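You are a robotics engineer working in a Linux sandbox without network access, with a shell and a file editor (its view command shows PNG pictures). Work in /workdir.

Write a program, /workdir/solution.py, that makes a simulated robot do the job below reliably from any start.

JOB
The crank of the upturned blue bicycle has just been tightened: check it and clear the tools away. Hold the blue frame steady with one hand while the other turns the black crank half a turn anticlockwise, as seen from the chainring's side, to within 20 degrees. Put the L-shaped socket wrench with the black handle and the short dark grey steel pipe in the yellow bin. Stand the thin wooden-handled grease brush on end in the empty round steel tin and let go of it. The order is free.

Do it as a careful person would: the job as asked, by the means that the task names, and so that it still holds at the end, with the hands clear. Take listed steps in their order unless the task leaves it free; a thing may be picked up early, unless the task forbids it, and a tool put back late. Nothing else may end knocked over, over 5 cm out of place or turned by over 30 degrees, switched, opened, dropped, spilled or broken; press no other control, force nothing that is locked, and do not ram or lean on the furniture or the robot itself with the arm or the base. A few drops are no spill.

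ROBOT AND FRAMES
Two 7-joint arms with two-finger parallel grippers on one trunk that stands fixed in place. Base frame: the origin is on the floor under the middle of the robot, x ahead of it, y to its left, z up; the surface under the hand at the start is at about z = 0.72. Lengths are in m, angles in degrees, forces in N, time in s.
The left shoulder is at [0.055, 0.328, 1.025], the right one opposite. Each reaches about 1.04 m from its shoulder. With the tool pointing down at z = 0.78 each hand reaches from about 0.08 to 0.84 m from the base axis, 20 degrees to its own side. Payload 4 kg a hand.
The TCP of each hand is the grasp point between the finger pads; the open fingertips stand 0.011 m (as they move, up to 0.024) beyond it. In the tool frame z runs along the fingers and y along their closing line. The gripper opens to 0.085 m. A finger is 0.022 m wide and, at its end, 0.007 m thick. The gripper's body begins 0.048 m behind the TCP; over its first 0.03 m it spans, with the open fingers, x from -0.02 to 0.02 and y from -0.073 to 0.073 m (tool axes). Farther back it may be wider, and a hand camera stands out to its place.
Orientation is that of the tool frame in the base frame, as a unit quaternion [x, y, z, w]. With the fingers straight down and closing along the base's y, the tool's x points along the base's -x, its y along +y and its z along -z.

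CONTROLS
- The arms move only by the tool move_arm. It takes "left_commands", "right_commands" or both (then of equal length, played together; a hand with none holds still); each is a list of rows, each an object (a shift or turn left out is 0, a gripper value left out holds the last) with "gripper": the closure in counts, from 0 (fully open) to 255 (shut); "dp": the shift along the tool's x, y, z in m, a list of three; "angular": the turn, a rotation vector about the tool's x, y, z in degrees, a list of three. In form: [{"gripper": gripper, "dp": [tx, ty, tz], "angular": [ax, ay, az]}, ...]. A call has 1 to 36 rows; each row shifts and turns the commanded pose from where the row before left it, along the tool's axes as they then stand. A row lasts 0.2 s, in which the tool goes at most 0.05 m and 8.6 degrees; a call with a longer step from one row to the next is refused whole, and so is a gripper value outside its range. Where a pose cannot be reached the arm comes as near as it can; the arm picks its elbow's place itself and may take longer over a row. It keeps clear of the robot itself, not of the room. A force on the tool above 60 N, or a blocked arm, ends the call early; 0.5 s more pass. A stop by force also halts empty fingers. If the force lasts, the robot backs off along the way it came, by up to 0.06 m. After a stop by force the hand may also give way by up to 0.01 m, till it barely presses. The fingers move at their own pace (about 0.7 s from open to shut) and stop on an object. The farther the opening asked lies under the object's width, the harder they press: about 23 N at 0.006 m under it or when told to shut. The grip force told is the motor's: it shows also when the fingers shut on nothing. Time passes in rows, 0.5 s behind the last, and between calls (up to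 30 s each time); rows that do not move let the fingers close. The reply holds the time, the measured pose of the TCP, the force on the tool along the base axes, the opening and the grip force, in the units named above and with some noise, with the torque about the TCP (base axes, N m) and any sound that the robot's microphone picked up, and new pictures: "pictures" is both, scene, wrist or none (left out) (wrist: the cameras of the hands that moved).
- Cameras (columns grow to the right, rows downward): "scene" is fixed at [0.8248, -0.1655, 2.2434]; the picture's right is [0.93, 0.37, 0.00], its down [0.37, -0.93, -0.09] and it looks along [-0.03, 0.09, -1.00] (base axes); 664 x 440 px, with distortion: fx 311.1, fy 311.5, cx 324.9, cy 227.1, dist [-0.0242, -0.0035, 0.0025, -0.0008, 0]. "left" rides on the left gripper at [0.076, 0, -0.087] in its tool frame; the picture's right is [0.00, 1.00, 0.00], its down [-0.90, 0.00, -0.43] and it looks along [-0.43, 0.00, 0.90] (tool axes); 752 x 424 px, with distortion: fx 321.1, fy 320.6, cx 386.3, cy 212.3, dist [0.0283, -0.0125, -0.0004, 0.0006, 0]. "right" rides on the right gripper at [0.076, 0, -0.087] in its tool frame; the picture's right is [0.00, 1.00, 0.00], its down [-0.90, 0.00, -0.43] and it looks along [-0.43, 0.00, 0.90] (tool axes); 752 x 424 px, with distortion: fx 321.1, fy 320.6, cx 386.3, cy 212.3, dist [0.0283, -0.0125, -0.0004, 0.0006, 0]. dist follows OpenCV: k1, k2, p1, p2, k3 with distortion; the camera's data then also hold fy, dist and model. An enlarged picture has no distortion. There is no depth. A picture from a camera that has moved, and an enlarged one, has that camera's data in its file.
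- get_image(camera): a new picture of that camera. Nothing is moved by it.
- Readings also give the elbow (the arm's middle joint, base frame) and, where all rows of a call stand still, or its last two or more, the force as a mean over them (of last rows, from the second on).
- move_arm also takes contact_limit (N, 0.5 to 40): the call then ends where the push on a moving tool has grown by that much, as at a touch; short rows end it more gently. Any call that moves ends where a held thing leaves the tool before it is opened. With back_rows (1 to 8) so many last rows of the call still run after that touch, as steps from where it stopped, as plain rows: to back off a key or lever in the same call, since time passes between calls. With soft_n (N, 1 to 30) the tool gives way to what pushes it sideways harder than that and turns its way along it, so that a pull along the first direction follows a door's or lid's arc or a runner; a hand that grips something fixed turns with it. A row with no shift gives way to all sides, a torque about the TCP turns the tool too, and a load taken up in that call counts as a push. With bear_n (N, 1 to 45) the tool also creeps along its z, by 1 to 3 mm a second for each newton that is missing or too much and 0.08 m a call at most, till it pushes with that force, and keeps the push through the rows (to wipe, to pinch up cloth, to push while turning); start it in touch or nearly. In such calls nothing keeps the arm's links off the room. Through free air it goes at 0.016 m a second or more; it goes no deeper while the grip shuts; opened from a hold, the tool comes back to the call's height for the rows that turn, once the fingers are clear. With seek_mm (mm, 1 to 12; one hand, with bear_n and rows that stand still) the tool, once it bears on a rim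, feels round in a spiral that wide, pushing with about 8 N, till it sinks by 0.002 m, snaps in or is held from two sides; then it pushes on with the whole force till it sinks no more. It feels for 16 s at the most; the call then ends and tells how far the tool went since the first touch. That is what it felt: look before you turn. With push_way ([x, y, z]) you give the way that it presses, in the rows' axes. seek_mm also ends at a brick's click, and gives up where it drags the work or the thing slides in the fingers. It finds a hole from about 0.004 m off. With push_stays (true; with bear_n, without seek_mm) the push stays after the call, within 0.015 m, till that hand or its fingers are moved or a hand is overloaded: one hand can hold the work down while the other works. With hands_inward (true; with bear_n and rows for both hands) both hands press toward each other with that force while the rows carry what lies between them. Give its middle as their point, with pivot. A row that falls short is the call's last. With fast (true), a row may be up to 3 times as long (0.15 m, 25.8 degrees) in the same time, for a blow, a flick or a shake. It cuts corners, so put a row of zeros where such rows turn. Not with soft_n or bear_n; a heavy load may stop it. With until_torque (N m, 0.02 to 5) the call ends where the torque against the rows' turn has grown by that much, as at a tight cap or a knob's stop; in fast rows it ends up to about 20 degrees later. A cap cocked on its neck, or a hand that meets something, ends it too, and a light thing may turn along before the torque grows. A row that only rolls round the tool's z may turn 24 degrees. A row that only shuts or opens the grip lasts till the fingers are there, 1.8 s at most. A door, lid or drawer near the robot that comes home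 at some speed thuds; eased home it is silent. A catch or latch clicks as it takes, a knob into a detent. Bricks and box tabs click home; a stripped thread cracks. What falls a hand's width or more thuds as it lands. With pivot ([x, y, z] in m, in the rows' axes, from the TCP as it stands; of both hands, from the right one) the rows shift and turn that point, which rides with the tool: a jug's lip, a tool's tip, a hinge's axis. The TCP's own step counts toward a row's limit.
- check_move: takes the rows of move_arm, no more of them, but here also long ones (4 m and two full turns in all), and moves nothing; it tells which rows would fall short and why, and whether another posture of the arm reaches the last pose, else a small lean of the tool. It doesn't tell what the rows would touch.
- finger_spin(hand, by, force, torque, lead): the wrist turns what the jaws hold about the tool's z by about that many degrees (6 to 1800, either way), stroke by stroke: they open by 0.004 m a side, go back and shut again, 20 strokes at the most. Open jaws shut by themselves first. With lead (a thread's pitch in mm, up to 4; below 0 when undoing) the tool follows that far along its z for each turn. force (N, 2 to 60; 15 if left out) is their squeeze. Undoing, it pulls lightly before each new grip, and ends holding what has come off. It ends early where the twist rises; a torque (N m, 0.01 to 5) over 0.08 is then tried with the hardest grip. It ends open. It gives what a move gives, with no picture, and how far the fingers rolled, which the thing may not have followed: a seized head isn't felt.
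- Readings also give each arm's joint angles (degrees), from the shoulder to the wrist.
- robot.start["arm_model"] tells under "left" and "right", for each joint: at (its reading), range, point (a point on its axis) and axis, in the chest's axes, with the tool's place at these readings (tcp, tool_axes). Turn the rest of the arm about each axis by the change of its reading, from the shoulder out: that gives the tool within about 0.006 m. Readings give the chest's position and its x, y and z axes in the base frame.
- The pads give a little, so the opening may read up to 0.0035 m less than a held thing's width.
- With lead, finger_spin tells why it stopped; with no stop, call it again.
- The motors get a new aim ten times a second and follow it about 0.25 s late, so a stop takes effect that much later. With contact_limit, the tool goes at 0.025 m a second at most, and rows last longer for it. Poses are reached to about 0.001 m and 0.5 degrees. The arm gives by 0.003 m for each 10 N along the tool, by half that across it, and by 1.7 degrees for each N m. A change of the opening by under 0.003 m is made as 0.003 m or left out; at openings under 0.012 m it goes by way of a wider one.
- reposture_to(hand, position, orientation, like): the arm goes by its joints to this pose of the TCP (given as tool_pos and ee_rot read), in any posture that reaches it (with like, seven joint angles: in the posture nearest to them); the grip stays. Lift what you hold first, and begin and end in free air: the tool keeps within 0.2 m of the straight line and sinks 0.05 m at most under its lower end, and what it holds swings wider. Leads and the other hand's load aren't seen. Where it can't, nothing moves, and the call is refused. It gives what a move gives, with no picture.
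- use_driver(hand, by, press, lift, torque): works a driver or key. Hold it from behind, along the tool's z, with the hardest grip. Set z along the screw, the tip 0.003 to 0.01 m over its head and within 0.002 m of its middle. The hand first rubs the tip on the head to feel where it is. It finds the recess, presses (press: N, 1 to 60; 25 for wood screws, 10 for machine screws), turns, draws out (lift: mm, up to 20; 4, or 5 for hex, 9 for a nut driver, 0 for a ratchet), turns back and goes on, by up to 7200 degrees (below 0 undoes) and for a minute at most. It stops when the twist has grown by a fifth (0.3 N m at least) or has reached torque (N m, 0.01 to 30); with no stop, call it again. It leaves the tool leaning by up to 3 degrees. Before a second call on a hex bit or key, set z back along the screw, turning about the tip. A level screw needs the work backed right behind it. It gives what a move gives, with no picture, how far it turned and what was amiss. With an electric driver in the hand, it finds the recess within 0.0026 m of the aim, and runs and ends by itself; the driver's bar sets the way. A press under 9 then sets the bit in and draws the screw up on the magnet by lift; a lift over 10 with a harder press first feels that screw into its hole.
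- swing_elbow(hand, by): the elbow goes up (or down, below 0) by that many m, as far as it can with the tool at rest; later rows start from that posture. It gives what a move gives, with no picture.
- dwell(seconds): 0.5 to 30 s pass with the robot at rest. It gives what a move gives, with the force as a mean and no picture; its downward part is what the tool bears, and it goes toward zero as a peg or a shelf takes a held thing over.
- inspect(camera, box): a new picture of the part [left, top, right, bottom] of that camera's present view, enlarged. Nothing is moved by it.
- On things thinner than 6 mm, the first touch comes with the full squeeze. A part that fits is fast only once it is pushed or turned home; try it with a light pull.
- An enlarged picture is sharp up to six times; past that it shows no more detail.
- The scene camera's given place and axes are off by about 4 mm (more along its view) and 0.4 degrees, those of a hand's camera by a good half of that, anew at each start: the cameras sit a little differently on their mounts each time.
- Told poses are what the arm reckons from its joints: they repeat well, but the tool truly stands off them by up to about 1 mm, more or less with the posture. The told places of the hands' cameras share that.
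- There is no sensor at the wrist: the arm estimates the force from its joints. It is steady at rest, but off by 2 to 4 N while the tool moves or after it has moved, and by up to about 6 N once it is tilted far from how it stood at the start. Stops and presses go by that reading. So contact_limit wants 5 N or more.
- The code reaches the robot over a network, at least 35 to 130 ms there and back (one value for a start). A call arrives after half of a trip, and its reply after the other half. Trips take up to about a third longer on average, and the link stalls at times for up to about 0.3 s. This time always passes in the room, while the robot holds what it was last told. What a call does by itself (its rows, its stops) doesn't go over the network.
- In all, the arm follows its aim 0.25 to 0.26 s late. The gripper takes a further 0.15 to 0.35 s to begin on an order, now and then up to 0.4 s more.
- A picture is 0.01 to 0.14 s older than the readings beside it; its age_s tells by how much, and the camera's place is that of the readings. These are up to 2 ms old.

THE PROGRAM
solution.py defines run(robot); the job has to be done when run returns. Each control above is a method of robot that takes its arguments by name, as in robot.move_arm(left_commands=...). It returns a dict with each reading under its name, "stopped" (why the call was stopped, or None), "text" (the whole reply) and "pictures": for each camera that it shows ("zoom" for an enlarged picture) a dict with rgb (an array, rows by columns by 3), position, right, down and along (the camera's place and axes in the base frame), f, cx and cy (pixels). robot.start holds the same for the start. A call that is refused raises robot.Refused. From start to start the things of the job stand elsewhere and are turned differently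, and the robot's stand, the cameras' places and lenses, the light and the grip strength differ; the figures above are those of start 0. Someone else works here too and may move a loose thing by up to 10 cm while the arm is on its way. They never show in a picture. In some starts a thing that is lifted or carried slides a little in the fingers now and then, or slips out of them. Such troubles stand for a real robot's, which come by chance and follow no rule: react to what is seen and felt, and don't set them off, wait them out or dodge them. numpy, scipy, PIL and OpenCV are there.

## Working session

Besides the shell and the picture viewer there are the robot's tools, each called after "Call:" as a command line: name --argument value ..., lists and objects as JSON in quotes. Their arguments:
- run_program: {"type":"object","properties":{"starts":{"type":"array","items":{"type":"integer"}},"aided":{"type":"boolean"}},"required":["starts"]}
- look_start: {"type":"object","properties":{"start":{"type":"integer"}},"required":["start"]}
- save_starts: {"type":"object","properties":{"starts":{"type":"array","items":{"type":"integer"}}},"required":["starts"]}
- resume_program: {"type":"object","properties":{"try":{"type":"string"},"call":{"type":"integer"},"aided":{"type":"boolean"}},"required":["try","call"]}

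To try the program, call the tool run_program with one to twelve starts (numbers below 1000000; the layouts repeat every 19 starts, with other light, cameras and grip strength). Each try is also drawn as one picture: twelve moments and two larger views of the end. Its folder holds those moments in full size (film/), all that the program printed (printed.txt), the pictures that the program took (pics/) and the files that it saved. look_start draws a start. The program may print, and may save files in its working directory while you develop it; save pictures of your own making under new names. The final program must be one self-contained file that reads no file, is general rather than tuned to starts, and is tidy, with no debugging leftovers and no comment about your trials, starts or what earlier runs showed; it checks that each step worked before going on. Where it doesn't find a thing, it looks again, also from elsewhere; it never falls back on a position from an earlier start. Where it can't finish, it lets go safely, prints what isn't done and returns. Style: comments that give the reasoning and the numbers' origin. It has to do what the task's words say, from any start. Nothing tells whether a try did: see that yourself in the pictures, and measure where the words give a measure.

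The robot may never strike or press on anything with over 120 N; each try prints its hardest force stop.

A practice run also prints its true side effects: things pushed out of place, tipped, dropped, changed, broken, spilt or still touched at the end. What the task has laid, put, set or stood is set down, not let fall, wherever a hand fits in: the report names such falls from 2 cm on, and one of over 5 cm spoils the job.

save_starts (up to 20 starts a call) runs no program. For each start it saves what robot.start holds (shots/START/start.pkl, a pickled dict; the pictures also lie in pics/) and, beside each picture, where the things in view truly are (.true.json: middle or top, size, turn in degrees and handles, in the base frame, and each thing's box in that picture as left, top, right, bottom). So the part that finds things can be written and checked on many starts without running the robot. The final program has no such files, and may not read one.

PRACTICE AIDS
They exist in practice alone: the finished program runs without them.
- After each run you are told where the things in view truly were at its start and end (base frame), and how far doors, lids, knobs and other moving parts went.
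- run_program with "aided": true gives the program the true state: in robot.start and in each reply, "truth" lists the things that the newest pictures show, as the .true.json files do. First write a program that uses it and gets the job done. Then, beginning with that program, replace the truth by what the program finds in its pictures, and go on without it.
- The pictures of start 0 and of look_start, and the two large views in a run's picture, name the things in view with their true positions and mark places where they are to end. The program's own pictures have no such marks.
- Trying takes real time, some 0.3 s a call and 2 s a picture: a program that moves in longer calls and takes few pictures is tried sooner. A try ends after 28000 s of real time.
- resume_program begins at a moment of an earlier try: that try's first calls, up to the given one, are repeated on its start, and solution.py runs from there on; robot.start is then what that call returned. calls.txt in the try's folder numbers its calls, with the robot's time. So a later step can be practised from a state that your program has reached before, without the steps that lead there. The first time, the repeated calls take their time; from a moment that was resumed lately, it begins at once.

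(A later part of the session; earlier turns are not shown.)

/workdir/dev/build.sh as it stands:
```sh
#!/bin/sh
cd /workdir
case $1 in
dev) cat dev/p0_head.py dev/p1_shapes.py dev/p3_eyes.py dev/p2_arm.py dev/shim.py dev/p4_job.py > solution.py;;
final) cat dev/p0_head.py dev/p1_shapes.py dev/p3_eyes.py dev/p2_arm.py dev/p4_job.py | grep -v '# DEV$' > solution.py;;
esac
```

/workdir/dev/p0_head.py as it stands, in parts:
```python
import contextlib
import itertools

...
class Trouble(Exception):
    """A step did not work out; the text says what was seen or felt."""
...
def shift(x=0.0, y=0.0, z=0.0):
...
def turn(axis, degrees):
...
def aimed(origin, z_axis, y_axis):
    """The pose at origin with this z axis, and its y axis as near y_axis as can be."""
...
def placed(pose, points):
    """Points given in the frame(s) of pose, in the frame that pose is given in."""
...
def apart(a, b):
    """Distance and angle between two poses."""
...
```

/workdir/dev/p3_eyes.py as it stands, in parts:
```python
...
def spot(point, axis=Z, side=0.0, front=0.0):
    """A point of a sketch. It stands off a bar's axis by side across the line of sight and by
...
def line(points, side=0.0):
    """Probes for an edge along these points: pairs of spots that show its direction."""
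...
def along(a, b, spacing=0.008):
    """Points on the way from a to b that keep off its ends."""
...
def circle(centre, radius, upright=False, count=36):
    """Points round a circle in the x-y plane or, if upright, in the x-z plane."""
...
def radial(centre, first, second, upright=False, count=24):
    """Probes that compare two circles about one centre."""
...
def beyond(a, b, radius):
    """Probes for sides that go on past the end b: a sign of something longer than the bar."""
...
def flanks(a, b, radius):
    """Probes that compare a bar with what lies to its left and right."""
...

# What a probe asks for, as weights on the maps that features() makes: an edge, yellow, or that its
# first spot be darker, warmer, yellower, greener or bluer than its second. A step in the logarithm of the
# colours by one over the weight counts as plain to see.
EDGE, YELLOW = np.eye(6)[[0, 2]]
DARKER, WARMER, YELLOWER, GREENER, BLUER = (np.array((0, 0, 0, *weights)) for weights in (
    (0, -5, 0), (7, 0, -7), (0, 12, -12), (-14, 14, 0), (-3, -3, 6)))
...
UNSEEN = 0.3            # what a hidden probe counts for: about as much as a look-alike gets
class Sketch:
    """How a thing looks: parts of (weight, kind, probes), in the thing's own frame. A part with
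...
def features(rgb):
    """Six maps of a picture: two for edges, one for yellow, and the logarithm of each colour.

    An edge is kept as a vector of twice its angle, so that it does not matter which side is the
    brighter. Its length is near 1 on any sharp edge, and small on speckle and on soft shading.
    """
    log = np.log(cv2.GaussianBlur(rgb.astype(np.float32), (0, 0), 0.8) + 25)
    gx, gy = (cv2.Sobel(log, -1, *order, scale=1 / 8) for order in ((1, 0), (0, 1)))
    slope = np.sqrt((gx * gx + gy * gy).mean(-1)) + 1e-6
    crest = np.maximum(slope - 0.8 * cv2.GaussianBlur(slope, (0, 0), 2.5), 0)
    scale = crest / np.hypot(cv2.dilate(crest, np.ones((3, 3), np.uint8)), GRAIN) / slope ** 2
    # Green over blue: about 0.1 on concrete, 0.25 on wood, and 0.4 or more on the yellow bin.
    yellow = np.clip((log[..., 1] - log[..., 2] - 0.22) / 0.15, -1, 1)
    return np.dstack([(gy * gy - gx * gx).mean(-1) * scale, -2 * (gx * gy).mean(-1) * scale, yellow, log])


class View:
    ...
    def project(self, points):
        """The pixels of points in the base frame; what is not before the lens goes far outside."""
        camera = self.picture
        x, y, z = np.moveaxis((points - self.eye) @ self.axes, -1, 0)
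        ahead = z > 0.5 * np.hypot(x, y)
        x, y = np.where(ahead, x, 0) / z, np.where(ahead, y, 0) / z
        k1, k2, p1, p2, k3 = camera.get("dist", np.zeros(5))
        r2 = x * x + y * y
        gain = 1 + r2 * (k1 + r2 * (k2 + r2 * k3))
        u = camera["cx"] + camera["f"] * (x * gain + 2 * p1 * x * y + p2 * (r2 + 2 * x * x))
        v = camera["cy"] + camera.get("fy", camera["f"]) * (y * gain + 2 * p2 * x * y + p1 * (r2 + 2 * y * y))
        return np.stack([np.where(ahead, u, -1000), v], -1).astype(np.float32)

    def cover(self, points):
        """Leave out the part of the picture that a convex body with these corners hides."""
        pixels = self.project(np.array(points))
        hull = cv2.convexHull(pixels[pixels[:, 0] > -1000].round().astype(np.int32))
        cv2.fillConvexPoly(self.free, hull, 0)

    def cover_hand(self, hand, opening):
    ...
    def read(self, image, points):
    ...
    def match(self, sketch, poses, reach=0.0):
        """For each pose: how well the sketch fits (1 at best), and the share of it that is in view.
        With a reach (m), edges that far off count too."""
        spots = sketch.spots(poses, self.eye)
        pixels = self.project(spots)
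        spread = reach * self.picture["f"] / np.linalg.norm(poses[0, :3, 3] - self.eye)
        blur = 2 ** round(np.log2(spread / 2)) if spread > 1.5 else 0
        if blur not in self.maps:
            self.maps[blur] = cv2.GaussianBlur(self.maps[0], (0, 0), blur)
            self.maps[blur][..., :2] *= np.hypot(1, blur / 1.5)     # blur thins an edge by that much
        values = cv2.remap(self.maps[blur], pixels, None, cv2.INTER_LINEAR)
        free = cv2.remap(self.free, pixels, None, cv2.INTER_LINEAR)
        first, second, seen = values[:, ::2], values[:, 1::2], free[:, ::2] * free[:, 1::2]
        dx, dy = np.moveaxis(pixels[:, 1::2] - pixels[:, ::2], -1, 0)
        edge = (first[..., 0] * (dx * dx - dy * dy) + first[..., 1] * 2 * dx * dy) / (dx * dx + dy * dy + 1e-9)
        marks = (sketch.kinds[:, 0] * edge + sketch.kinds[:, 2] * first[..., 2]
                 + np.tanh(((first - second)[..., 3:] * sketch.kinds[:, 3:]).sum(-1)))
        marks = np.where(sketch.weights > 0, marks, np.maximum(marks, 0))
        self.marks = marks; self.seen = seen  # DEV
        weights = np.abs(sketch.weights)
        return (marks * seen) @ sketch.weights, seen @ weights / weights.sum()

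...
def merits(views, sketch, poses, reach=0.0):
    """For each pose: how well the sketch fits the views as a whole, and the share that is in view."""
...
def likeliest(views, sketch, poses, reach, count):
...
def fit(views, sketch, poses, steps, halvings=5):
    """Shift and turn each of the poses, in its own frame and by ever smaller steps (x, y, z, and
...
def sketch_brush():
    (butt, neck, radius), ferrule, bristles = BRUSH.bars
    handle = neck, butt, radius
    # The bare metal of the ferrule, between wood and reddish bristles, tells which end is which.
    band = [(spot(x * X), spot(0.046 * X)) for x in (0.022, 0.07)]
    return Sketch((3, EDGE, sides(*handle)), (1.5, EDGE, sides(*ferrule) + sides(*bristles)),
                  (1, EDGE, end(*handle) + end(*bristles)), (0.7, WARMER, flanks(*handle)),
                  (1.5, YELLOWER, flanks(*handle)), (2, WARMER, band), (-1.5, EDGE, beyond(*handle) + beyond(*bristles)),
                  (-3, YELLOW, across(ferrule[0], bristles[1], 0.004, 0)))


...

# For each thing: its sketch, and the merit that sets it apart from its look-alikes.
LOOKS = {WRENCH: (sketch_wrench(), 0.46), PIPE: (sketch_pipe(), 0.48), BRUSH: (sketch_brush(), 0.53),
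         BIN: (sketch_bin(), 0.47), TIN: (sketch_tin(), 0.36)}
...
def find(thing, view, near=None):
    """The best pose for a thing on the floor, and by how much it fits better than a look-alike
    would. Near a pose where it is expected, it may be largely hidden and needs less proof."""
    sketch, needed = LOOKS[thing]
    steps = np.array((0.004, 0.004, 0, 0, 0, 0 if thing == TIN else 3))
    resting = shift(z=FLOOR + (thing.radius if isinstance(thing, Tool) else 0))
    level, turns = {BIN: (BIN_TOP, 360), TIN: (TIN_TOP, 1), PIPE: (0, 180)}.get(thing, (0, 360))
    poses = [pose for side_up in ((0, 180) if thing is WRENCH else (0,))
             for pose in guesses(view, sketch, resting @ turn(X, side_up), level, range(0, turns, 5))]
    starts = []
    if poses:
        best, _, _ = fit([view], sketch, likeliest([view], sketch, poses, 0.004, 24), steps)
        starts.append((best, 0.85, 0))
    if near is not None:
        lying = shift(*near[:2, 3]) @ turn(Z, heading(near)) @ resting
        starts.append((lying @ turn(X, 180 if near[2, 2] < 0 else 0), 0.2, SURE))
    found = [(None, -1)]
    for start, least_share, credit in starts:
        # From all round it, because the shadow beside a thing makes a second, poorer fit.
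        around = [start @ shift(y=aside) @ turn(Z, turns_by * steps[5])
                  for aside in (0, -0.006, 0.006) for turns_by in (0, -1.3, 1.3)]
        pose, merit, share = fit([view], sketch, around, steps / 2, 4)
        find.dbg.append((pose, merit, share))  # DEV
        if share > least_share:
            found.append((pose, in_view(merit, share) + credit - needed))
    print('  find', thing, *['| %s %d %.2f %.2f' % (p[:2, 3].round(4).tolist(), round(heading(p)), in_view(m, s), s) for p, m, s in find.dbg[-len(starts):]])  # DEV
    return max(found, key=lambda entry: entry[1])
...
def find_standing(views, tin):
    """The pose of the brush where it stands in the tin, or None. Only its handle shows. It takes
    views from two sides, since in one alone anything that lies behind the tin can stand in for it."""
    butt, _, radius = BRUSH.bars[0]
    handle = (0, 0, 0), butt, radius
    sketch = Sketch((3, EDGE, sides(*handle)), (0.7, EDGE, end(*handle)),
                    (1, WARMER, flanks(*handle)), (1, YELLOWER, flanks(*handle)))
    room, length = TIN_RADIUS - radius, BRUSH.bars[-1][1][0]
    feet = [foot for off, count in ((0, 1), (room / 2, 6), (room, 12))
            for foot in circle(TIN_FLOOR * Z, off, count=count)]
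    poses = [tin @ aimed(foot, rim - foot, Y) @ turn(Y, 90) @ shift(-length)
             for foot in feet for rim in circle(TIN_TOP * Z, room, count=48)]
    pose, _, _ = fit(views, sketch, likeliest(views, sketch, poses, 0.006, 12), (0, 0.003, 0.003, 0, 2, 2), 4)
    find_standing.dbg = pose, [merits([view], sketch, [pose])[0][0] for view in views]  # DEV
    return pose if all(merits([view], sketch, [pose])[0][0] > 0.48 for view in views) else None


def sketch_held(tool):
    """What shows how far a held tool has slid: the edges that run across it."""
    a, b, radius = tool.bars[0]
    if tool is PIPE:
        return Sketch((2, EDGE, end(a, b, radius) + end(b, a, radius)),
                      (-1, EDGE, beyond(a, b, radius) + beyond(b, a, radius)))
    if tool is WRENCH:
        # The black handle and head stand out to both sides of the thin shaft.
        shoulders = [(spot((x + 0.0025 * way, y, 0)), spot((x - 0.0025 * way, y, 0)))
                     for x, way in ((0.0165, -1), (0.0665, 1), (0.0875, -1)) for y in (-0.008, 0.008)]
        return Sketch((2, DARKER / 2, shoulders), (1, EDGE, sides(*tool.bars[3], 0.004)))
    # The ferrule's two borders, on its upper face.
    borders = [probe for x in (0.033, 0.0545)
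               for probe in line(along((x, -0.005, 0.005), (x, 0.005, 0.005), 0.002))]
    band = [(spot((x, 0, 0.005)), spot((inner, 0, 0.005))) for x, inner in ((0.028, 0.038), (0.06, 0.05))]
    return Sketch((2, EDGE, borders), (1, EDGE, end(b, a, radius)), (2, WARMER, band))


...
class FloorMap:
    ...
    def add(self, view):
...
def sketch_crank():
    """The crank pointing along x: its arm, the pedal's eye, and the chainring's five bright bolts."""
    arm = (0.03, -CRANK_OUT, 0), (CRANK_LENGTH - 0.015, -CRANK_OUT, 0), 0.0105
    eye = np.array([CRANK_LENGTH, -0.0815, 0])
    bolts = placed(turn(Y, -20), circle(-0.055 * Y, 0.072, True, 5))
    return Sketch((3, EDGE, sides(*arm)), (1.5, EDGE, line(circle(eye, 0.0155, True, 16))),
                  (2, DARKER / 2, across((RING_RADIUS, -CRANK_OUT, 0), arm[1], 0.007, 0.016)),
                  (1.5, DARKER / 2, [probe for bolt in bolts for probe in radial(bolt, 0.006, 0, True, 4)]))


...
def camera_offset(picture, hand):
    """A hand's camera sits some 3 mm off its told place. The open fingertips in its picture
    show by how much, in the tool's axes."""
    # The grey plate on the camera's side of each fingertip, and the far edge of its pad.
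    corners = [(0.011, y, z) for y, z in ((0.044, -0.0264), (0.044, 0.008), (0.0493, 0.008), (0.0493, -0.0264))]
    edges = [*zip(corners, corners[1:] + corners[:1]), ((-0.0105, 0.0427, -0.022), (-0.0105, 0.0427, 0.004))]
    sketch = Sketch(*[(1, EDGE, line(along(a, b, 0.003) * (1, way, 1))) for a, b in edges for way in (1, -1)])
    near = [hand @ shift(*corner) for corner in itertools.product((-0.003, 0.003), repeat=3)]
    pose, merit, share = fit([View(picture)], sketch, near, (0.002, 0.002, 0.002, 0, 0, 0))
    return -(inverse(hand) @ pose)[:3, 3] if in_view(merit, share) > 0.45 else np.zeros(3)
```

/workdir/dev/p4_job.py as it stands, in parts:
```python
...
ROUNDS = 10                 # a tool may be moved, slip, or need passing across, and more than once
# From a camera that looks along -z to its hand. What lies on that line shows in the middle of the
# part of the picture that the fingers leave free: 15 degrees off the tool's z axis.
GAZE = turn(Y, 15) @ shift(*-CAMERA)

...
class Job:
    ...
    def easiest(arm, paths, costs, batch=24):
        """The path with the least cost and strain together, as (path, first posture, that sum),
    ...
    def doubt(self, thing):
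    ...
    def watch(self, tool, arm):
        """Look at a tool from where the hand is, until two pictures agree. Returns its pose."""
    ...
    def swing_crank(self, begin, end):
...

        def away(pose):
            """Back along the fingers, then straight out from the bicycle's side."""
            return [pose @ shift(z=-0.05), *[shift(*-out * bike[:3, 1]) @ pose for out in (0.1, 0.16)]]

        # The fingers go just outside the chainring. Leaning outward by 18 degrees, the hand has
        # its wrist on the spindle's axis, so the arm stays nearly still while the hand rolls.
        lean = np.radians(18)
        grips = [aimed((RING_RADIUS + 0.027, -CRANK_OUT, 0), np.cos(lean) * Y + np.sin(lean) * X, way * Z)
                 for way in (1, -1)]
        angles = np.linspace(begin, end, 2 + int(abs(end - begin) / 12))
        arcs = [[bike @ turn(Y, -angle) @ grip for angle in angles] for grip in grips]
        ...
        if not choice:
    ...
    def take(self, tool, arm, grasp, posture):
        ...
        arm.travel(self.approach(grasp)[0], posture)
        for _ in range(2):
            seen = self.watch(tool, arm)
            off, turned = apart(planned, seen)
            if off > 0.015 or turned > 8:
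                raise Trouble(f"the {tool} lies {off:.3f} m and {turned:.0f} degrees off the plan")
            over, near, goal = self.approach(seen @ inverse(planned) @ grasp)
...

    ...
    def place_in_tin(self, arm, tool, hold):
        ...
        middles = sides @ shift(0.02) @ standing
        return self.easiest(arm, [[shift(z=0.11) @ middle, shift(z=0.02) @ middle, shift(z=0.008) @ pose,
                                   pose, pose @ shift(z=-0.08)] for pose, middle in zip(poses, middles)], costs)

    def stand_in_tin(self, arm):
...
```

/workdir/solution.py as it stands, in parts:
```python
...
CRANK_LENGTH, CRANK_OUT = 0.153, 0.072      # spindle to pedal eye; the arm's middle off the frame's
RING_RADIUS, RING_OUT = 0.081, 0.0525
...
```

```bash
cd /workdir/dev && python3 - <<'E'
def sub(path, pairs):
    s=open(path).read()
    for a,b in pairs:
        assert s.count(a)==1,(path,a,s.count(a))
        s=s.replace(a,b)
    open(path,'w').write(s)

sub('p0_head.py',[('import contextlib\n','''"""Check the crank of the upturned bicycle and clear the tools away.

1. The left hand grips the down tube while the right carries the crank arm through half a turn.
2. The socket wrench and the pipe are laid on the floor of the yellow bin.
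3. The grease brush is stood in the tin, bristles down and leaning on the rim.

Things are found with the hands' cameras, by fitting sketches of them to the pictures. Every step
begins with a look, and is repeated until that look shows it done: so a tool that has been moved, or
has slipped from the fingers, is simply found and taken again.
"""
import contextlib
''')])

sub('p3_eyes.py',[
('''# What a probe asks for, as weights on the maps that features() makes: an edge, yellow, or that its
# first spot be darker, warmer, yellower, greener or bluer than its second. A step in the logarithm of the
# colours by one over the weight counts as plain to see.
''','''# What a probe asks for, as weights on the maps that features() makes: an edge, yellow, or that its
# first spot be darker, warmer, yellower, greener or bluer than its second. A step in the logarithm
# of the colours by one over the weight counts as plain to see.
'''),
('''    log = np.log(cv2.GaussianBlur(rgb.astype(np.float32), (0, 0), 0.8) + 25)
''','''    # The logarithm makes a step the same in sun and shade; the 25 keeps dark grain from growing.
    log = np.log(cv2.GaussianBlur(rgb.astype(np.float32), (0, 0), 0.8) + 25)
'''),
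('''    return np.dstack([(gy * gy - gx * gx).mean(-1) * scale, -2 * (gx * gy).mean(-1) * scale, yellow, log])
''','''    cosine, sine = (gy * gy - gx * gx).mean(-1), -2 * (gx * gy).mean(-1)
    return np.dstack([cosine * scale, sine * scale, yellow, log])
'''),
('''        ahead = z > 0.5 * np.hypot(x, y)
''','''        ahead = z > 0.5 * np.hypot(x, y)        # up to 63 degrees off axis: past the picture's corners
'''),
('''        u = camera["cx"] + camera["f"] * (x * gain + 2 * p1 * x * y + p2 * (r2 + 2 * x * x))
        v = camera["cy"] + camera.get("fy", camera["f"]) * (y * gain + 2 * p2 * x * y + p1 * (r2 + 2 * y * y))
''','''        fx, fy = camera["f"], camera.get("fy", camera["f"])
        u = camera["cx"] + fx * (x * gain + 2 * p1 * x * y + p2 * (r2 + 2 * x * x))
        v = camera["cy"] + fy * (y * gain + 2 * p2 * x * y + p1 * (r2 + 2 * y * y))
'''),
('''        hull = cv2.convexHull(pixels[pixels[:, 0] > -1000].round().astype(np.int32))
        cv2.fillConvexPoly(self.free, hull, 0)
''','''        pixels = pixels[pixels[:, 0] > -1000].round().astype(np.int32)
        if len(pixels):
            cv2.fillConvexPoly(self.free, cv2.convexHull(pixels), 0)
'''),
('''        edge = (first[..., 0] * (dx * dx - dy * dy) + first[..., 1] * 2 * dx * dy) / (dx * dx + dy * dy + 1e-9)
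''','''        doubled = 2 * np.arctan2(dy, dx)
        edge = first[..., 0] * np.cos(doubled) + first[..., 1] * np.sin(doubled)
'''),
('''                  (1.5, YELLOWER, flanks(*handle)), (2, WARMER, band), (-1.5, EDGE, beyond(*handle) + beyond(*bristles)),
''','''                  (1.5, YELLOWER, flanks(*handle)), (2, WARMER, band),
                  (-1.5, EDGE, beyond(*handle) + beyond(*bristles)),
'''),
('''# For each thing: its sketch, and the merit that sets it apart from its look-alikes.
''','''# For each thing: its sketch, and the merit that it needs. That is about the most that anything else
# on a workshop floor gets from the sketch; the thing itself gets 0.1 to 0.3 more.
'''),
('''        around = [start @ shift(y=aside) @ turn(Z, turns_by * steps[5])
                  for aside in (0, -0.006, 0.006) for turns_by in (0, -1.3, 1.3)]
''','''        around = [start @ shift(y=aside) @ turn(Z, askew)
                  for aside in (0, -0.006, 0.006) for askew in (0, -4, 4)]
'''),
('''    starts = []
    if poses:
        best, _, _ = fit([view], sketch, likeliest([view], sketch, poses, 0.004, 24), steps)
        starts.append((best, 0.85, 0))
''','''    rough = []          # each a pose, the share of the sketch that must be in view, and a credit
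    if poses:
        best, _, _ = fit([view], sketch, likeliest([view], sketch, poses, 0.004, 24), steps)
        rough.append((best, 0.85, 0))
'''),
('        starts.append((lying @','        rough.append((lying @'),
('    for start, least_share, credit in starts:','    for guess, least_share, credit in rough:'),
('around = [start @ shift(y=aside)','around = [guess @ shift(y=aside)'),
('find.dbg[-len(starts):]','find.dbg[-len(rough):]'),
('''    pose, _, _ = fit(views, sketch, likeliest(views, sketch, poses, 0.006, 12), (0, 0.003, 0.003, 0, 2, 2), 4)
''','''    pose, _, _ = fit(views, sketch, likeliest(views, sketch, poses, 0.006, 12),
                     (0, 0.003, 0.003, 0, 2, 2), 4)
'''),
('''    return pose if all(merits([view], sketch, [pose])[0][0] > 0.48 for view in views) else None
''','''    # An empty tin, or a handle that is hidden, gets about UNSEEN; the handle gets twice that.
    return pose if all(merits([view], sketch, [pose])[0][0] > 0.48 for view in views) else None
'''),
('''    band = [(spot((x, 0, 0.005)), spot((inner, 0, 0.005))) for x, inner in ((0.028, 0.038), (0.06, 0.05))]
''','''    band = [(spot((outer, 0, 0.005)), spot((inner, 0, 0.005)))
            for outer, inner in ((0.028, 0.038), (0.06, 0.05))]
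'''),
('''    bolts = placed(turn(Y, -20), circle(-0.055 * Y, 0.072, True, 5))
''','''    bolts = [probe for bolt in placed(turn(Y, -20), circle(-0.055 * Y, 0.072, True, 5))
             for probe in radial(bolt, 0.006, 0, True, 4)]
'''),
('''                  (1.5, DARKER / 2, [probe for bolt in bolts for probe in radial(bolt, 0.006, 0, True, 4)]))
''','''                  (1.5, DARKER / 2, bolts))
'''),
('''    corners = [(0.011, y, z) for y, z in ((0.044, -0.0264), (0.044, 0.008), (0.0493, 0.008), (0.0493, -0.0264))]
    edges = [*zip(corners, corners[1:] + corners[:1]), ((-0.0105, 0.0427, -0.022), (-0.0105, 0.0427, 0.004))]
    sketch = Sketch(*[(1, EDGE, line(along(a, b, 0.003) * (1, way, 1))) for a, b in edges for way in (1, -1)])
''','''    plate = [(0.011, 0.044, -0.0264), (0.011, 0.044, 0.008),
             (0.011, 0.0493, 0.008), (0.011, 0.0493, -0.0264)]
    edges = [*zip(plate, plate[1:] + plate[:1]), ((-0.0105, 0.0427, -0.022), (-0.0105, 0.0427, 0.004))]
    sketch = Sketch(*[(1, EDGE, line(along(a, b, 0.003) * (1, way, 1)))
                      for a, b in edges for way in (1, -1)])
'''),
])

sub('p4_job.py',[
('''# From a camera that looks along -z to its hand. What lies on that line shows in the middle of the
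# part of the picture that the fingers leave free: 15 degrees off the tool's z axis.
''','''# The hand's pose in a frame at its camera whose z axis is a line of sight. That line runs 15 degrees
# off the tool's z axis: through the middle of the part of the picture that the fingers leave free.
'''),
('''        grips = [aimed((RING_RADIUS + 0.027, -CRANK_OUT, 0), np.cos(lean) * Y + np.sin(lean) * X, way * Z)
                 for way in (1, -1)]
''','''        fingers = np.cos(lean) * Y + np.sin(lean) * X
        grips = [aimed((RING_RADIUS + 0.027, -CRANK_OUT, 0), fingers, way * Z) for way in (1, -1)]
'''),
('''        for _ in range(2):
            seen = self.watch(tool, arm)
            off, turned = apart(planned, seen)
            if off > 0.015 or turned > 8:
''','''        for close in (False, True):
            seen = self.watch(tool, arm)
            off, turned = apart(planned, seen)
            if off > 0.015 or turned > 8:       # more than the plan's gaps and reach allow for
                if close:                       # from here, one end of it may be out of the picture
                    self.doubt(tool)
'''),
('''        return self.easiest(arm, [[shift(z=0.11) @ middle, shift(z=0.02) @ middle, shift(z=0.008) @ pose,
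                                   pose, pose @ shift(z=-0.08)] for pose, middle in zip(poses, middles)], costs)
''','''        paths = [[shift(z=0.11) @ middle, shift(z=0.02) @ middle, shift(z=0.008) @ pose, pose,
                  pose @ shift(z=-0.08)] for pose, middle in zip(poses, middles)]
        return self.easiest(arm, paths, costs)
'''),
])
E
cat > inject.py <<'E'

_carry=Job.carry; _done=set()
def _c(self,arm,container,destination):
    p=_carry(self,arm,container,destination)
    if arm.held not in _done:
        _done.add(arm.held); raise Trouble('injected')
    return p
Job.carry=_c
E
sh build.sh dev && cat inject.py >> ../solution.py && python3 -c "
import sys; sys.path.insert(0,'/workdir'); import os; os.chdir('/tmp'); import solution"
```

```text
(no output)
```

Call:
run_program --starts '[67,76,81,88,95]'

```text
start 67: the program ran to its end; ended at 606 s after 290 calls; force stops 0; side effects: none; picture: runs/020_start67/film.png
truly, at the start (base frame, m): bicycle frame middle [0.969, 0.06, 1.018], turned -90.0 degrees; crank middle [0.914, 0.011, 1.289], turned to -0.5 degrees (shut 0.0, open 360.0); socket wrench middle [0.753, -0.172, 0.73], turned -168.0 degrees; spares bin middle [0.338, 0.383, 0.782], turned 115.0 degrees; steel pipe middle [0.797, -0.234, 0.732], turned -157.0 degrees; grease brush middle [0.335, -0.219, 0.727], turned 1.0 degrees; open tin middle [0.435, -0.422, 0.757], turned 25.0 degrees
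truly, at the end (base frame, m): bicycle frame middle [0.969, 0.06, 1.018], turned -90.0 degrees; crank middle [0.91, 0.033, 1.278], turned to 180.4 degrees (shut 0.0, open 360.0); socket wrench middle [0.345, 0.369, 0.734], turned 25.0 degrees; spares bin middle [0.338, 0.383, 0.782], turned 115.0 degrees; steel pipe middle [0.363, 0.351, 0.747], turned -159.0 degrees; grease brush middle [0.439, -0.406, 0.788], turned -106.0 degrees; open tin middle [0.433, -0.428, 0.757], turned 27.0 degrees; black bicycle middle [0.516, 0.826, 1.161], turned -90.0 degrees
truly, parts that move: crank turns from 0 (shut) to 360 (open) degrees: -0.5 at the start, -0.9 to 180.4 on the way, 180.4 at the end; lower fork legs slides from 0 (shut) to 35 (open) mm: 0.5 at the start, 0.4 to 0.5 on the way, 0.4 at the end; rear derailleur turns from -14 (shut) to 14 (open) degrees: -0.4 at the start, -0.9 to -0.4 on the way, -0.9 at the end; chain turns from -100 (shut) to 100 (open) degrees: 13.7 at the start, 13.7 to 13.7 on the way, 13.7 at the end; chain turns from -100 (shut) to 100 (open) degrees: 4.4 at the start, 4.4 to 4.5 on the way, 4.5 at the end; chain turns from -100 (shut) to 100 (open) degrees: -7.9 at the start, -7.9 to -7.9 on the way, -7.9 at the end; chain turns from -100 (shut) to 100 (open) degrees: 3.9 at the start, 3.6 to 3.9 on the way, 3.6 at the end; chain turns from -100 (shut) to 100 (open) degrees: -3.3 at the start, -3.8 to -3.3 on the way, -3.8 at the end
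Looking again: injected.
Looking again: injected.
Looking again: injected.
Looking again: the grease brush left the fingers.
Looking again: the grease brush left the fingers.
Each step is seen to be done.

start 76: the program ran to its end; ended at 623 s after 306 calls; force stops 0; side effects: none; picture: runs/020_start76/film.png
truly, at the start (base frame, m): bicycle frame middle [0.969, 0.11, 1.018], turned -90.0 degrees; crank middle [0.914, 0.061, 1.289], turned to -0.5 degrees (shut 0.0, open 360.0); socket wrench middle [0.753, -0.122, 0.73], turned -168.0 degrees; spares bin middle [0.363, 0.399, 0.782], turned -156.0 degrees; steel pipe middle [0.797, -0.184, 0.732], turned -157.0 degrees; grease brush middle [0.515, -0.037, 0.727], turned 100.0 degrees; open tin middle [0.406, -0.388, 0.757], turned 108.0 degrees
truly, at the end (base frame, m): bicycle frame middle [0.97, 0.11, 1.018], turned -90.0 degrees; crank middle [0.91, 0.083, 1.278], turned to 178.6 degrees (shut 0.0, open 360.0); socket wrench middle [0.375, 0.406, 0.734], turned 115.0 degrees; spares bin middle [0.363, 0.399, 0.782], turned -156.0 degrees; steel pipe middle [0.404, 0.412, 0.748], turned -67.0 degrees; grease brush middle [0.399, -0.424, 0.807], turned 89.0 degrees; open tin middle [0.405, -0.391, 0.757], turned 107.0 degrees; black bicycle middle [0.516, 0.876, 1.161], turned -90.0 degrees; pedal middle [0.363, -0.741, 0.73], turned -10.0 degrees
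truly, parts that move: crank turns from 0 (shut) to 360 (open) degrees: -0.5 at the start, -1.4 to 178.6 on the way, 178.6 at the end; chain turns from -100 (shut) to 100 (open) degrees: 8.6 at the start, -3.5 to 8.6 on the way, -3.5 at the end; chain turns from -100 (shut) to 100 (open) degrees: 4.4 at the start, 4.4 to 4.5 on the way, 4.5 at the end; chain turns from -100 (shut) to 100 (open) degrees: 8.6 at the start, 8.6 to 8.7 on the way, 8.7 at the end; rear derailleur turns from -14 (shut) to 14 (open) degrees: -0.4 at the start, -1 to -0.4 on the way, -1 at the end; chain turns from -100 (shut) to 100 (open) degrees: -7.9 at the start, -7.9 to -7.9 on the way, -7.9 at the end; chain turns from -100 (shut) to 100 (open) degrees: 13.7 at the start, 13.7 to 13.7 on the way, 13.7 at the end; chain turns from -100 (shut) to 100 (open) degrees: 3.9 at the start, 3.6 to 3.9 on the way, 3.6 at the end
Looking again: the fingers met something beside the socket wrench.
Looking again: the fingers met something beside the socket wrench.
Looking again: the fingers met something beside the socket wrench.
Looking again: injected.
Looking again: injected.
Looking again: injected.
Each step is seen to be done.

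start 81: the program ran to its end; ended at 604 s after 309 calls; force stops 0; side effects: none; picture: runs/020_start81/film.png
truly, at the start (base frame, m): bicycle frame middle [0.969, 0.11, 1.018], turned -90.0 degrees; crank middle [0.914, 0.061, 1.289], turned to -0.5 degrees (shut 0.0, open 360.0); socket wrench middle [0.753, -0.122, 0.73], turned -168.0 degrees; spares bin middle [0.35, 0.373, 0.782], turned 115.0 degrees; steel pipe middle [0.797, -0.184, 0.732], turned -157.0 degrees; grease brush middle [0.338, -0.078, 0.727], turned 23.0 degrees; open tin middle [0.431, -0.343, 0.757], turned -88.0 degrees
truly, at the end (base frame, m): bicycle frame middle [0.969, 0.11, 1.018], turned -90.0 degrees; crank middle [0.91, 0.083, 1.278], turned to 177.6 degrees (shut 0.0, open 360.0); socket wrench middle [0.35, 0.357, 0.734], turned 22.0 degrees; spares bin middle [0.35, 0.373, 0.782], turned 115.0 degrees; steel pipe middle [0.377, 0.341, 0.736], turned 22.0 degrees; grease brush middle [0.418, -0.375, 0.807], turned 74.0 degrees; open tin middle [0.43, -0.344, 0.757], turned -87.0 degrees; black bicycle middle [0.516, 0.876, 1.161], turned -90.0 degrees; pedal middle [0.363, -0.741, 0.73], turned -10.0 degrees
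truly, parts that move: crank turns from 0 (shut) to 360 (open) degrees: -0.5 at the start, -1.4 to 177.6 on the way, 177.6 at the end; chain turns from -100 (shut) to 100 (open) degrees: 4.4 at the start, 3.6 to 4.6 on the way, 3.6 at the end; rear derailleur turns from -14 (shut) to 14 (open) degrees: -0.4 at the start, -1 to -0.4 on the way, -1 at the end; chain turns from -100 (shut) to 100 (open) degrees: 4.4 at the start, 4.4 to 4.6 on the way, 4.6 at the end; chain turns from -100 (shut) to 100 (open) degrees: -7.9 at the start, -7.9 to -7.4 on the way, -7.4 at the end; chain turns from -100 (shut) to 100 (open) degrees: 13.7 at the start, 13.7 to 13.7 on the way, 13.7 at the end; chain turns from -100 (shut) to 100 (open) degrees: 3.9 at the start, 3.6 to 3.9 on the way, 3.6 at the end; chain turns from -100 (shut) to 100 (open) degrees: 8.6 at the start, 8.6 to 8.8 on the way, 8.8 at the end
Looking again: injected.
Looking again: the socket wrench does not stay lined up with the yellow bin.
Looking again: injected.
Looking again: injected.
Each step is seen to be done.

start 88: the program ran to its end; ended at 520 s after 287 calls; force stops 8, the hardest at 69 N; side effects: none; picture: runs/020_start88/film.png
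truly, at the start (base frame, m): bicycle frame middle [1.019, 0.06, 1.018], turned -90.0 degrees; crank middle [0.964, 0.011, 1.289], turned to -0.5 degrees (shut 0.0, open 360.0); socket wrench middle [0.803, -0.172, 0.73], turned -168.0 degrees; spares bin middle [0.445, 0.162, 0.782], turned -66.0 degrees; steel pipe middle [0.847, -0.234, 0.732], turned -157.0 degrees; grease brush middle [0.388, -0.062, 0.727], turned -63.0 degrees; open tin middle [0.587, -0.082, 0.757], turned -7.0 degrees
truly, at the end (base frame, m): bicycle frame middle [1.022, 0.061, 1.018], turned -90.0 degrees; crank middle [0.963, 0.033, 1.278], turned to 179.9 degrees (shut 0.0, open 360.0); socket wrench middle [0.45, 0.15, 0.734], turned 25.0 degrees; spares bin middle [0.446, 0.163, 0.782], turned -66.0 degrees; steel pipe middle [0.462, 0.116, 0.749], turned -151.0 degrees; grease brush middle [0.332, -0.008, 0.727], turned -93.0 degrees; open tin middle [0.587, -0.082, 0.757], turned -7.0 degrees; black bicycle middle [0.566, 0.826, 1.161], turned -90.0 degrees
truly, parts that move: crank turns from 0 (shut) to 360 (open) degrees: -0.5 at the start, -1.4 to 179.9 on the way, 179.9 at the end; chain turns from -100 (shut) to 100 (open) degrees: 4.4 at the start, 4.4 to 4.5 on the way, 4.5 at the end; chain turns from -100 (shut) to 100 (open) degrees: -3.3 at the start, -3.7 to -3.3 on the way, -3.7 at the end; chain turns from -100 (shut) to 100 (open) degrees: 8.6 at the start, 8.6 to 8.7 on the way, 8.7 at the end; chain turns from -100 (shut) to 100 (open) degrees: -5.7 at the start, -5.8 to -5.7 on the way, -5.8 at the end; chain turns from -100 (shut) to 100 (open) degrees: 0.8 at the start, 0.8 to 1.2 on the way, 1.2 at the end; chain turns from -100 (shut) to 100 (open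) degrees: -4.7 at the start, -4.7 to -4.5 on the way, -4.5 at the end; chain turns from -100 (shut) to 100 (open) degrees: 0.4 at the start, 0.2 to 0.4 on the way, 0.2 at the end
Looking again: injected.
Looking again: injected.
Looking again: the grease brush left the fingers.
Looking again: the grease brush left the fingers.
Looking again: the right hand did not get to its place (stopped in row 3 (right hand): the force on the tool passed its limit at 60 N (the readings are from after the stop); the commanded pose is now the measured one).
Looking again: the right hand did not get to its place (stopped in row 3 (right hand): the force on the tool passed its limit at 60 N (the readings are from after the stop); the commanded pose is now the measured one).
Looking again: the right hand did not get to its place (stopped in row 3 (right hand): the force on the tool passed its limit at 60 N (the readings are from after the stop); the commanded pose is now the measured one).
Looking again: the right hand did not get to its place (stopped in row 3 (right hand): the force on the tool passed its limit at 67 N (the readings are from after the stop); the commanded pose is now the measured one).
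Looking again: the right hand did not get to its place (stopped in row 3 (right hand): the force on the tool passed its limit at 66 N (the readings are from after the stop); the commanded pose is now the measured one).
Looking again: the right hand did not get to its place (stopped in row 3 (right hand): the force on the tool passed its limit at 68 N (the readings are from after the stop); the commanded pose is now the measured one).
Looking again: the right hand did not get to its place (stopped in row 3 (right hand): the force on the tool passed its limit at 67 N (the readings are from after the stop); the commanded pose is now the measured one).
Looking again: the right hand did not get to its place (stopped in row 3 (right hand): the force on the tool passed its limit at 69 N (the readings are from after the stop); the commanded pose is now the measured one).
Not done: standing the brush in the tin.

start 95: the program ran to its end; ended at 544 s after 267 calls; force stops 0; side effects: none; picture: runs/020_start95/film.png
truly, at the start (base frame, m): bicycle frame middle [0.969, 0.11, 1.018], turned -90.0 degrees; crank middle [0.914, 0.061, 1.289], turned to -0.5 degrees (shut 0.0, open 360.0); socket wrench middle [0.753, -0.122, 0.73], turned -168.0 degrees; spares bin middle [0.363, 0.399, 0.782], turned -156.0 degrees; steel pipe middle [0.797, -0.184, 0.732], turned -157.0 degrees; grease brush middle [0.515, -0.037, 0.727], turned 100.0 degrees; open tin middle [0.406, -0.388, 0.757], turned 108.0 degrees
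truly, at the end (base frame, m): bicycle frame middle [0.97, 0.11, 1.018], turned -90.0 degrees; crank middle [0.91, 0.083, 1.278], turned to 180.4 degrees (shut 0.0, open 360.0); socket wrench middle [0.38, 0.4, 0.734], turned 113.0 degrees; spares bin middle [0.363, 0.399, 0.782], turned -156.0 degrees; steel pipe middle [0.401, 0.411, 0.747], turned 115.0 degrees; grease brush middle [0.395, -0.421, 0.807], turned 77.0 degrees; open tin middle [0.405, -0.39, 0.757], turned 108.0 degrees; black bicycle middle [0.516, 0.876, 1.161], turned -90.0 degrees; pedal middle [0.363, -0.741, 0.73], turned -10.0 degrees
truly, parts that move: crank turns from 0 (shut) to 360 (open) degrees: -0.5 at the start, -1.4 to 180.4 on the way, 180.4 at the end; chain turns from -100 (shut) to 100 (open) degrees: 8.6 at the start, -3.5 to 8.6 on the way, -3.5 at the end; chain turns from -100 (shut) to 100 (open) degrees: 4.4 at the start, 4.4 to 4.6 on the way, 4.6 at the end; chain turns from -100 (shut) to 100 (open) degrees: 8.6 at the start, 8.6 to 8.8 on the way, 8.8 at the end; rear derailleur turns from -14 (shut) to 14 (open) degrees: -0.4 at the start, -1 to -0.4 on the way, -1 at the end; chain turns from -100 (shut) to 100 (open) degrees: -7.9 at the start, -7.9 to -7.9 on the way, -7.9 at the end; chain turns from -100 (shut) to 100 (open) degrees: 13.7 at the start, 13.7 to 13.7 on the way, 13.7 at the end; chain turns from -100 (shut) to 100 (open) degrees: 3.9 at the start, 3.6 to 3.9 on the way, 3.6 at the end
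Looking again: injected.
Looking again: injected.
Looking again: injected.
Each step is seen to be done.
```

```bash
cd /workdir && grep -n "left the fingers" -B30 -A45 runs/020_start88/log.txt | cut -c1-230 | sed 's/stopped in row/SIR/; s/the commanded pose.*//' | head -130
```

```text
238-   #179 t=381 repo r n=0 [0.3903, -0.208, 1.0428] q 26 12 -4 95 12 81 -21 F [-0.2, 0.7, 0.6] o 0.0324 0.2 
239-   #180 t=385 repo r n=0 [0.33, -0.5499, 1.1404] q -33 4 7 85 0 91 40 F [0.3, 0.6, 2.6] o 0.0324 0.0 
240-   #181 t=388 repo l n=0 [0.3668, 0.3451, 1.1281] q -6 -6 -6 97 3 82 6 F [0.3, 1.0, -1.6] o 0.085 0.1 
241-   #182 t=390 repo l n=0 [0.405, 0.1397, 1.116] q 15 1 -18 94 6 71 -23 F [1.1, 1.4, -1.6] o 0.085 0.1 
242-  view 34 look_down<search cpu 39
243-  find steel pipe | [0.4655, 0.1163] 30 0.62 1.00 | [0.4635, 0.1204] 26 0.40 1.00
244-  plan grease brush place_in_tin right 0.93 [[-0.985, 0.0, 0.174], [-0.034, 0.0, 0.027]]
245-   #184 t=394 repo l n=0 [0.3671, 0.3457, 1.1282] q -9 -6 -8 97 2 82 7 F [1.0, 0.1, 1.3] o 0.085 0.0 
246-   #185 t=396 repo l n=0 [0.3302, 0.5504, 1.1402] q -38 5 1 84 0 91 40 F [1.5, 1.0, -0.9] o 0.085 0.1 
247-   #186 t=397 move r n=1 [0.3301, -0.5501, 1.1402] q -33 4 7 85 0 91 40 F [2.1, 0.1, 1.6] o 0.0256 0.1 
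248-   #187 t=400 repo r n=0 [0.3478, -0.2784, 1.0426] q 8 1 -7 106 5 76 40 F [0.8, -0.3, -0.3] o 0.0256 0.1 
249-   #188 t=403 repo r n=0 [0.3662, -0.007, 0.9448] q 56 27 5 92 7 66 60 F [-0.8, -1.1, 0.3] o 0.0256 0.1 
250-   #189 t=404 move r n=1 [0.3662, -0.0073, 0.9046] q 56 30 5 95 8 60 59 F [0.2, -1.4, 1.9] o 0.0256 0.1 
251-  view 35 watch<take cpu 41
252-  find grease brush | [0.3845, -0.0563] -64 0.74 1.00 | [0.3845, -0.0563] -64 0.74 1.00
253-  view 36 watch<take cpu 41
254-  find grease brush | [0.3849, -0.0568] -64 0.75 1.00 | [0.3848, -0.0569] -64 0.74 1.00
255-   #192 t=406 move r n=3 [0.3641, -0.0145, 0.7912] q 56 40 6 103 8 42 58 F [2.1, -1.1, 0.7] o 0.0256 0.0 
256-  view 37 watch<take cpu 42
257-  find grease brush | [0.3882, -0.0628] -64 0.69 1.00 | [0.3882, -0.0628] -64 0.69 1.00
258-  view 38 watch<take cpu 42
259-  find grease brush | [0.3882, -0.0625] -64 0.70 1.00 | [0.3882, -0.0624] -64 0.70 1.00
260-   #195 t=408 move r n=1 [0.3678, -0.0212, 0.7914] q 55 40 6 104 8 41 59 F [2.1, -0.3, 0.4] o 0.0256 0.1 
261-   #196 t=411 move r n=2 cl [0.3713, -0.0281, 0.7468] q 54 45 6 105 9 34 58 F [0.8, -0.1, 3.0] o 0.0256 0.1 
262-   #197 t=412 move r n=1 [0.3714, -0.028, 0.7472] q 54 45 6 105 9 34 58 F [1.0, 0.0, 3.3] o 0.013 44.7 
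263-   #198 t=413 move r n=4 [0.3718, -0.0275, 0.7877] q 54 40 5 104 9 40 59 F [3.1, -1.3, 0.8] o 0.013 45.1 
264-  view 39 take<clear_away cpu 43
265-  hold grease brush 0.0 0.59 0.59
266-   #200 t=415 move r n=4 [0.3636, -0.0116, 0.9049] q 56 29 5 96 8 59 60 F [1.1, -0.6, -1.7] o 0.013 44.6 
267-   #201 t=416 move r n=2 [0.3635, -0.0121, 0.9636] q 55 25 4 91 8 68 62 F [0.9, -1.0, 0.5] o 0.0 36.6 SIR 2 (right hand): the held thing left the tool; 
268:Looking again: the grease brush left the fingers.
269-   #202 t=418 move r n=1 [0.3638, -0.0121, 0.964] q 55 25 4 91 8 69 62 F [1.2, -0.8, 0.4] o 0.0853 0.1 
270-   #203 t=421 repo r n=0 [0.3481, -0.0373, 1.0401] q 56 12 5 95 8 69 14 F [1.0, 1.2, 0.7] o 0.0853 0.0 
271-   #204 t=424 repo r n=0 [0.3316, -0.0621, 1.1165] q 58 0 7 96 9 72 -34 F [-0.8, -0.3, -0.4] o 0.0853 0.1 
272-  view 40 look_down<search cpu 43
273-  find grease brush | [0.3354, -0.0479] -93 0.70 1.00 | [0.3755, -0.0361] -63 0.13 1.00
274-  plan grease brush place_in_tin right 0.92 [[-0.985, -0.0, 0.174], [-0.034, 0.0, 0.027]]
275-   #206 t=427 move r n=1 [0.3319, -0.0623, 1.1163] q 58 0 7 96 9 72 -34 F [-0.6, -0.7, -0.6] o 0.0256 0.0 
276-   #207 t=430 repo r n=0 [0.335, -0.0271, 1.0305] q 56 13 3 95 8 70 -2 F [0.8, -0.5, 1.0] o 0.0256 0.0 
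277-   #208 t=432 repo r n=0 [0.3385, 0.0079, 0.9451] q 53 29 -2 88 7 71 30 F [-0.2, -0.2, 1.8] o 0.0256 0.1 
278-   #209 t=433 move r n=1 [0.3386, 0.0081, 0.9052] q 53 32 -2 92 7 65 29 F [-0.2, -0.1, 1.3] o 0.0256 0.0 
279-  view 41 watch<take cpu 44
280-  find grease brush | [0.3331, -0.043] -93 0.74 1.00 | [0.3329, -0.0437] -93 0.74 1.00
281-  view 42 watch<take cpu 45
282-  find grease brush | [0.333, -0.043] -93 0.74 1.00 | [0.3329, -0.043] -93 0.74 1.00
283-   #212 t=436 move r n=3 [0.3357, 0.0029, 0.791] q 54 42 0 100 8 48 27 F [-0.6, 0.4, 1.5] o 0.0256 0.0 
284-  view 43 watch<take cpu 45
285-  find grease brush | [0.3329, -0.0505] -93 0.71 1.00 | [0.3329, -0.0504] -93 0.71 1.00
286-  view 44 watch<take cpu 46
287-  find grease brush | [0.3331, -0.0506] -93 0.71 1.00 | [0.3331, -0.0506] -93 0.71 1.00
288-   #215 t=438 move r n=1 [0.3353, -0.0042, 0.792] q 53 41 0 101 8 47 28 F [0.8, 0.0, 0.0] o 0.0256 0.1 
289-   #216 t=440 move r n=2 cl [0.3352, -0.0121, 0.7472] q 53 45 0 103 9 40 27 F [-0.7, -0.7, 0.1] o 0.0256 0.2 
290-   #217 t=441 move r n=1 [0.335, -0.0121, 0.7471] q 53 46 0 103 9 40 27 F [-0.7, -0.8, 0.2] o 0.0122 44.2 
291-   #218 t=443 move r n=4 [0.335, -0.0123, 0.787] q 53 41 -1 102 8 46 28 F [-1.5, -1.9, 0.2] o 0.0122 45.0 
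292-  view 45 take<clear_away cpu 46
293-  hold grease brush 0.0 0.6 0.6
294-   #220 t=444 move r n=4 [0.3354, 0.0039, 0.8991] q 53 32 -2 94 7 64 29 F [0.6, -0.5, 0.4] o 0.0 36.2 SIR 4 (right hand): the held thing left the tool; 
295:Looking again: the grease brush left the fingers.
296-   #221 t=445 move r n=1 [0.3353, 0.004, 0.9052] q 52 31 -2 93 7 65 29 F [-0.8, -0.1, -0.2] o 0.0 36.1 
297-   #222 t=447 move r n=1 [0.3353, 0.004, 0.9051] q 53 31 -2 93 7 65 29 F [-0.8, -0.2, -0.3] o 0.0853 0.0 
298-   #223 t=448 move r n=1 [0.3349, 0.0041, 0.9452] q 52 28 -3 89 7 71 29 F [1.3, -1.2, 1.1] o 0.0853 0.0 
299-   #224 t=450 repo r n=0 [0.3106, -0.0246, 1.0311] q 56 12 0 96 8 70 -4 F [-0.1, -0.1, -0.4] o 0.0853 0.0 
300-   #225 t=453 repo r n=0 [0.2857, -0.0531, 1.1162] q 58 -3 0 99 10 73 -40 F [-1.9, -1.8, -0.3] o 0.0853 0.1 
301-  view 46 look_down<search cpu 46
302-  find grease brush | [0.3337, -0.0063] -92 0.71 1.00 | [0.3333, -0.0138] -92 0.61 1.00
303-  plan grease brush place_in_tin right 1.91 [[-0.985, 0.0, 0.174], [-0.025, 0.003, 0.025]]
304-   #227 t=456 move r n=1 [0.2858, -0.0528, 1.116] q 58 -3 0 98 10 73 -40 F [-1.6, -1.6, -0.2] o 0.0252 0.1 
305-   #228 t=458 repo r n=0 [0.3092, -0.0066, 1.0302] q 56 14 -2 94 8 71 -6 F [2.5, 0.6, 1.7] o 0.0252 0.1 
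306-   #229 t=460 repo r n=0 [0.3325, 0.0395, 0.9447] q 55 32 -3 84 7 73 28 F [0.0, 1.3, 1.9] o 0.0252 0.0 
307-   #230 t=461 move r n=1 [0.333, 0.0401, 0.9048] q 55 34 -3 87 7 68 27 F [1.1, 0.2, 2.1] o 0.0252 0.1 
308-  view 47 watch<take cpu 48
309-  find grease brush | [0.3305, -0.0105] -93 0.72 1.00 | [0.331, -0.0008] -93 0.72 1.00
310-  view 48 watch<take cpu 48
311-  find grease brush | [0.3302, -0.0105] -93 0.72 1.00 | [0.3308, -0.0008] -93 0.72 1.00
312-   #233 t=464 move r n=3 [0.3316, 0.0359, 0.8262] q 56 40 -2 93 8 56 24 F [0.9, 0.0, 1.2] o 0.0252 0.0 SIR 3 (right hand): the force on the tool passed its limit at 60 N (the readings are from after the stop); the c
313-Looking again: the right hand did not get to its place (SIR 3 (right hand): the force on the tool passed its limit at 60 N (the readings are from after the stop); 
314-   #234 t=465 move r n=4 [0.3319, 0.0362, 0.905] q 55 34 -3 88 8 67 26 F [1.2, -1.1, -0.4] o 0.0252 0.0 
315-  plan grease brush place_in_tin right 2.19 [[-0.985, 0.0, 0.174], [-0.025, 0.0, 0.025]]
316-   #235 t=467 move r n=1 [0.3323, 0.036, 0.9454] q 54 31 -4 84 7 74 26 F [1.3, -2.2, -0.1] o 0.0252 0.0 
317-   #236 t=468 move r n=1 [0.3341, 0.0457, 0.9445] q 54 33 -4 82 7 75 26 F [2.0, -1.8, 1.0] o 0.0252 0.0 
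318-   #237 t=468 move r n=1 [0.3341, 0.0458, 0.9046] q 54 35 -4 85 8 69 26 F [1.0, -2.6, -1.2] o 0.0252 0.1 
319-  view 49 watch<take cpu 49
320-  find grease brush | [0.3302, -0.0111] -93 0.72 1.00 | [0.3307, -0.0018] -93 0.72 1.00
321-   #239 t=470 move r n=3 [0.3331, 0.0381, 0.8265] q 55 41 -4 92 9 57 24 F [1.0, -0.1, 0.9] o 0.0252 0.8 SIR 3 (right hand): the force on the tool passed its limit at 60 N (the readings are from after the stop); the 
322-Looking again: the right hand did not get to its place (SIR 3 (right hand): the force on the tool passed its limit at 60 N (the readings are from after the stop); 
323-   #240 t=472 move r n=4 [0.333, 0.0377, 0.9051] q 54 34 -5 87 8 68 25 F [0.4, -3.3, 0.3] o 0.0252 0.0 
324-  plan grease brush place_in_tin right 2.09 [[-0.985, 0.0, 0.174], [-0.025, -0.0, 0.025]]
325-   #241 t=473 move r n=1 [0.3335, 0.0381, 0.945] q 54 32 -5 83 8 74 26 F [-0.2, -1.3, 0.1] o 0.0252 0.0 
326-   #242 t=474 move r n=1 [0.3335, 0.0441, 0.9448] q 54 33 -5 82 8 75 26 F [0.2, -1.9, 0.3] o 0.0252 0.0 
327-   #243 t=474 move r n=1 [0.3331, 0.0439, 0.9053] q 54 35 -5 86 8 69 26 F [2.1, -0.3, 0.7] o 0.0252 0.1 
328-  view 50 watch<take cpu 50
329-  find grease brush | [0.3305, -0.0013] -93 0.72 1.00 | [0.3305, -0.0014] -93 0.72 1.00
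330-   #245 t=476 move r n=3 [0.3324, 0.037, 0.8267] q 54 41 -5 92 10 57 24 F [0.4, -0.8, 3.8] o 0.0252 0.2 SIR 3 (right hand): the force on the tool passed its limit at 60 N (the readings are from after the stop); the 
331-Looking again: the right hand did not get to its place (SIR 3 (right hand): the force on the tool passed its limit at 60 N (the readings are from after the stop); 
332-   #246 t=478 move r n=4 [0.333, 0.0372, 0.9056] q 53 35 -6 87 9 68 25 F [1.0, 1.1, 1.6] o 0.0252 0.0 
333-  plan grease brush place_in_tin right 2.11 [[-0.985, 0.0, 0.174], [-0.025, -0.0, 0.025]]
334-   #247 t=479 move r n=1 [0.3327, 0.0374, 0.9451] q 52 32 -7 83 8 74 26 F [0.6, -0.3, 1.7] o 0.0252 0.1 
335-   #248 t=480 move r n=1 [0.3331, 0.0442, 0.9448] q 53 33 -6 82 8 75 25 F [1.0, -0.5, 1.6] o 0.0252 0.0 
336-   #249 t=480 move r n=1 [0.3329, 0.0444, 0.9048] q 53 35 -6 86 9 69 24 F [1.5, 0.7, 0.0] o 0.0252 0.1 
337-  view 51 watch<take cpu 51
338-  find grease brush | [0.331, -0.001] -93 0.73 1.00 | [0.331, -0.0009] -93 0.73 1.00
339-   #251 t=483 move r n=3 [0.3365, 0.0404, 0.8236] q 55 39 -5 96 12 51 20 F [0.5, -1.5, 3.6] o 0.0252 0.0 SIR 3 (right hand): the force on the tool passed its limit at 67 N (the readings are from after the stop); the
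340-Looking again: the right hand did not get to its place (SIR 3 (right hand): the force on the tool passed its limit at 67 N (the readings are from after the stop); 
```

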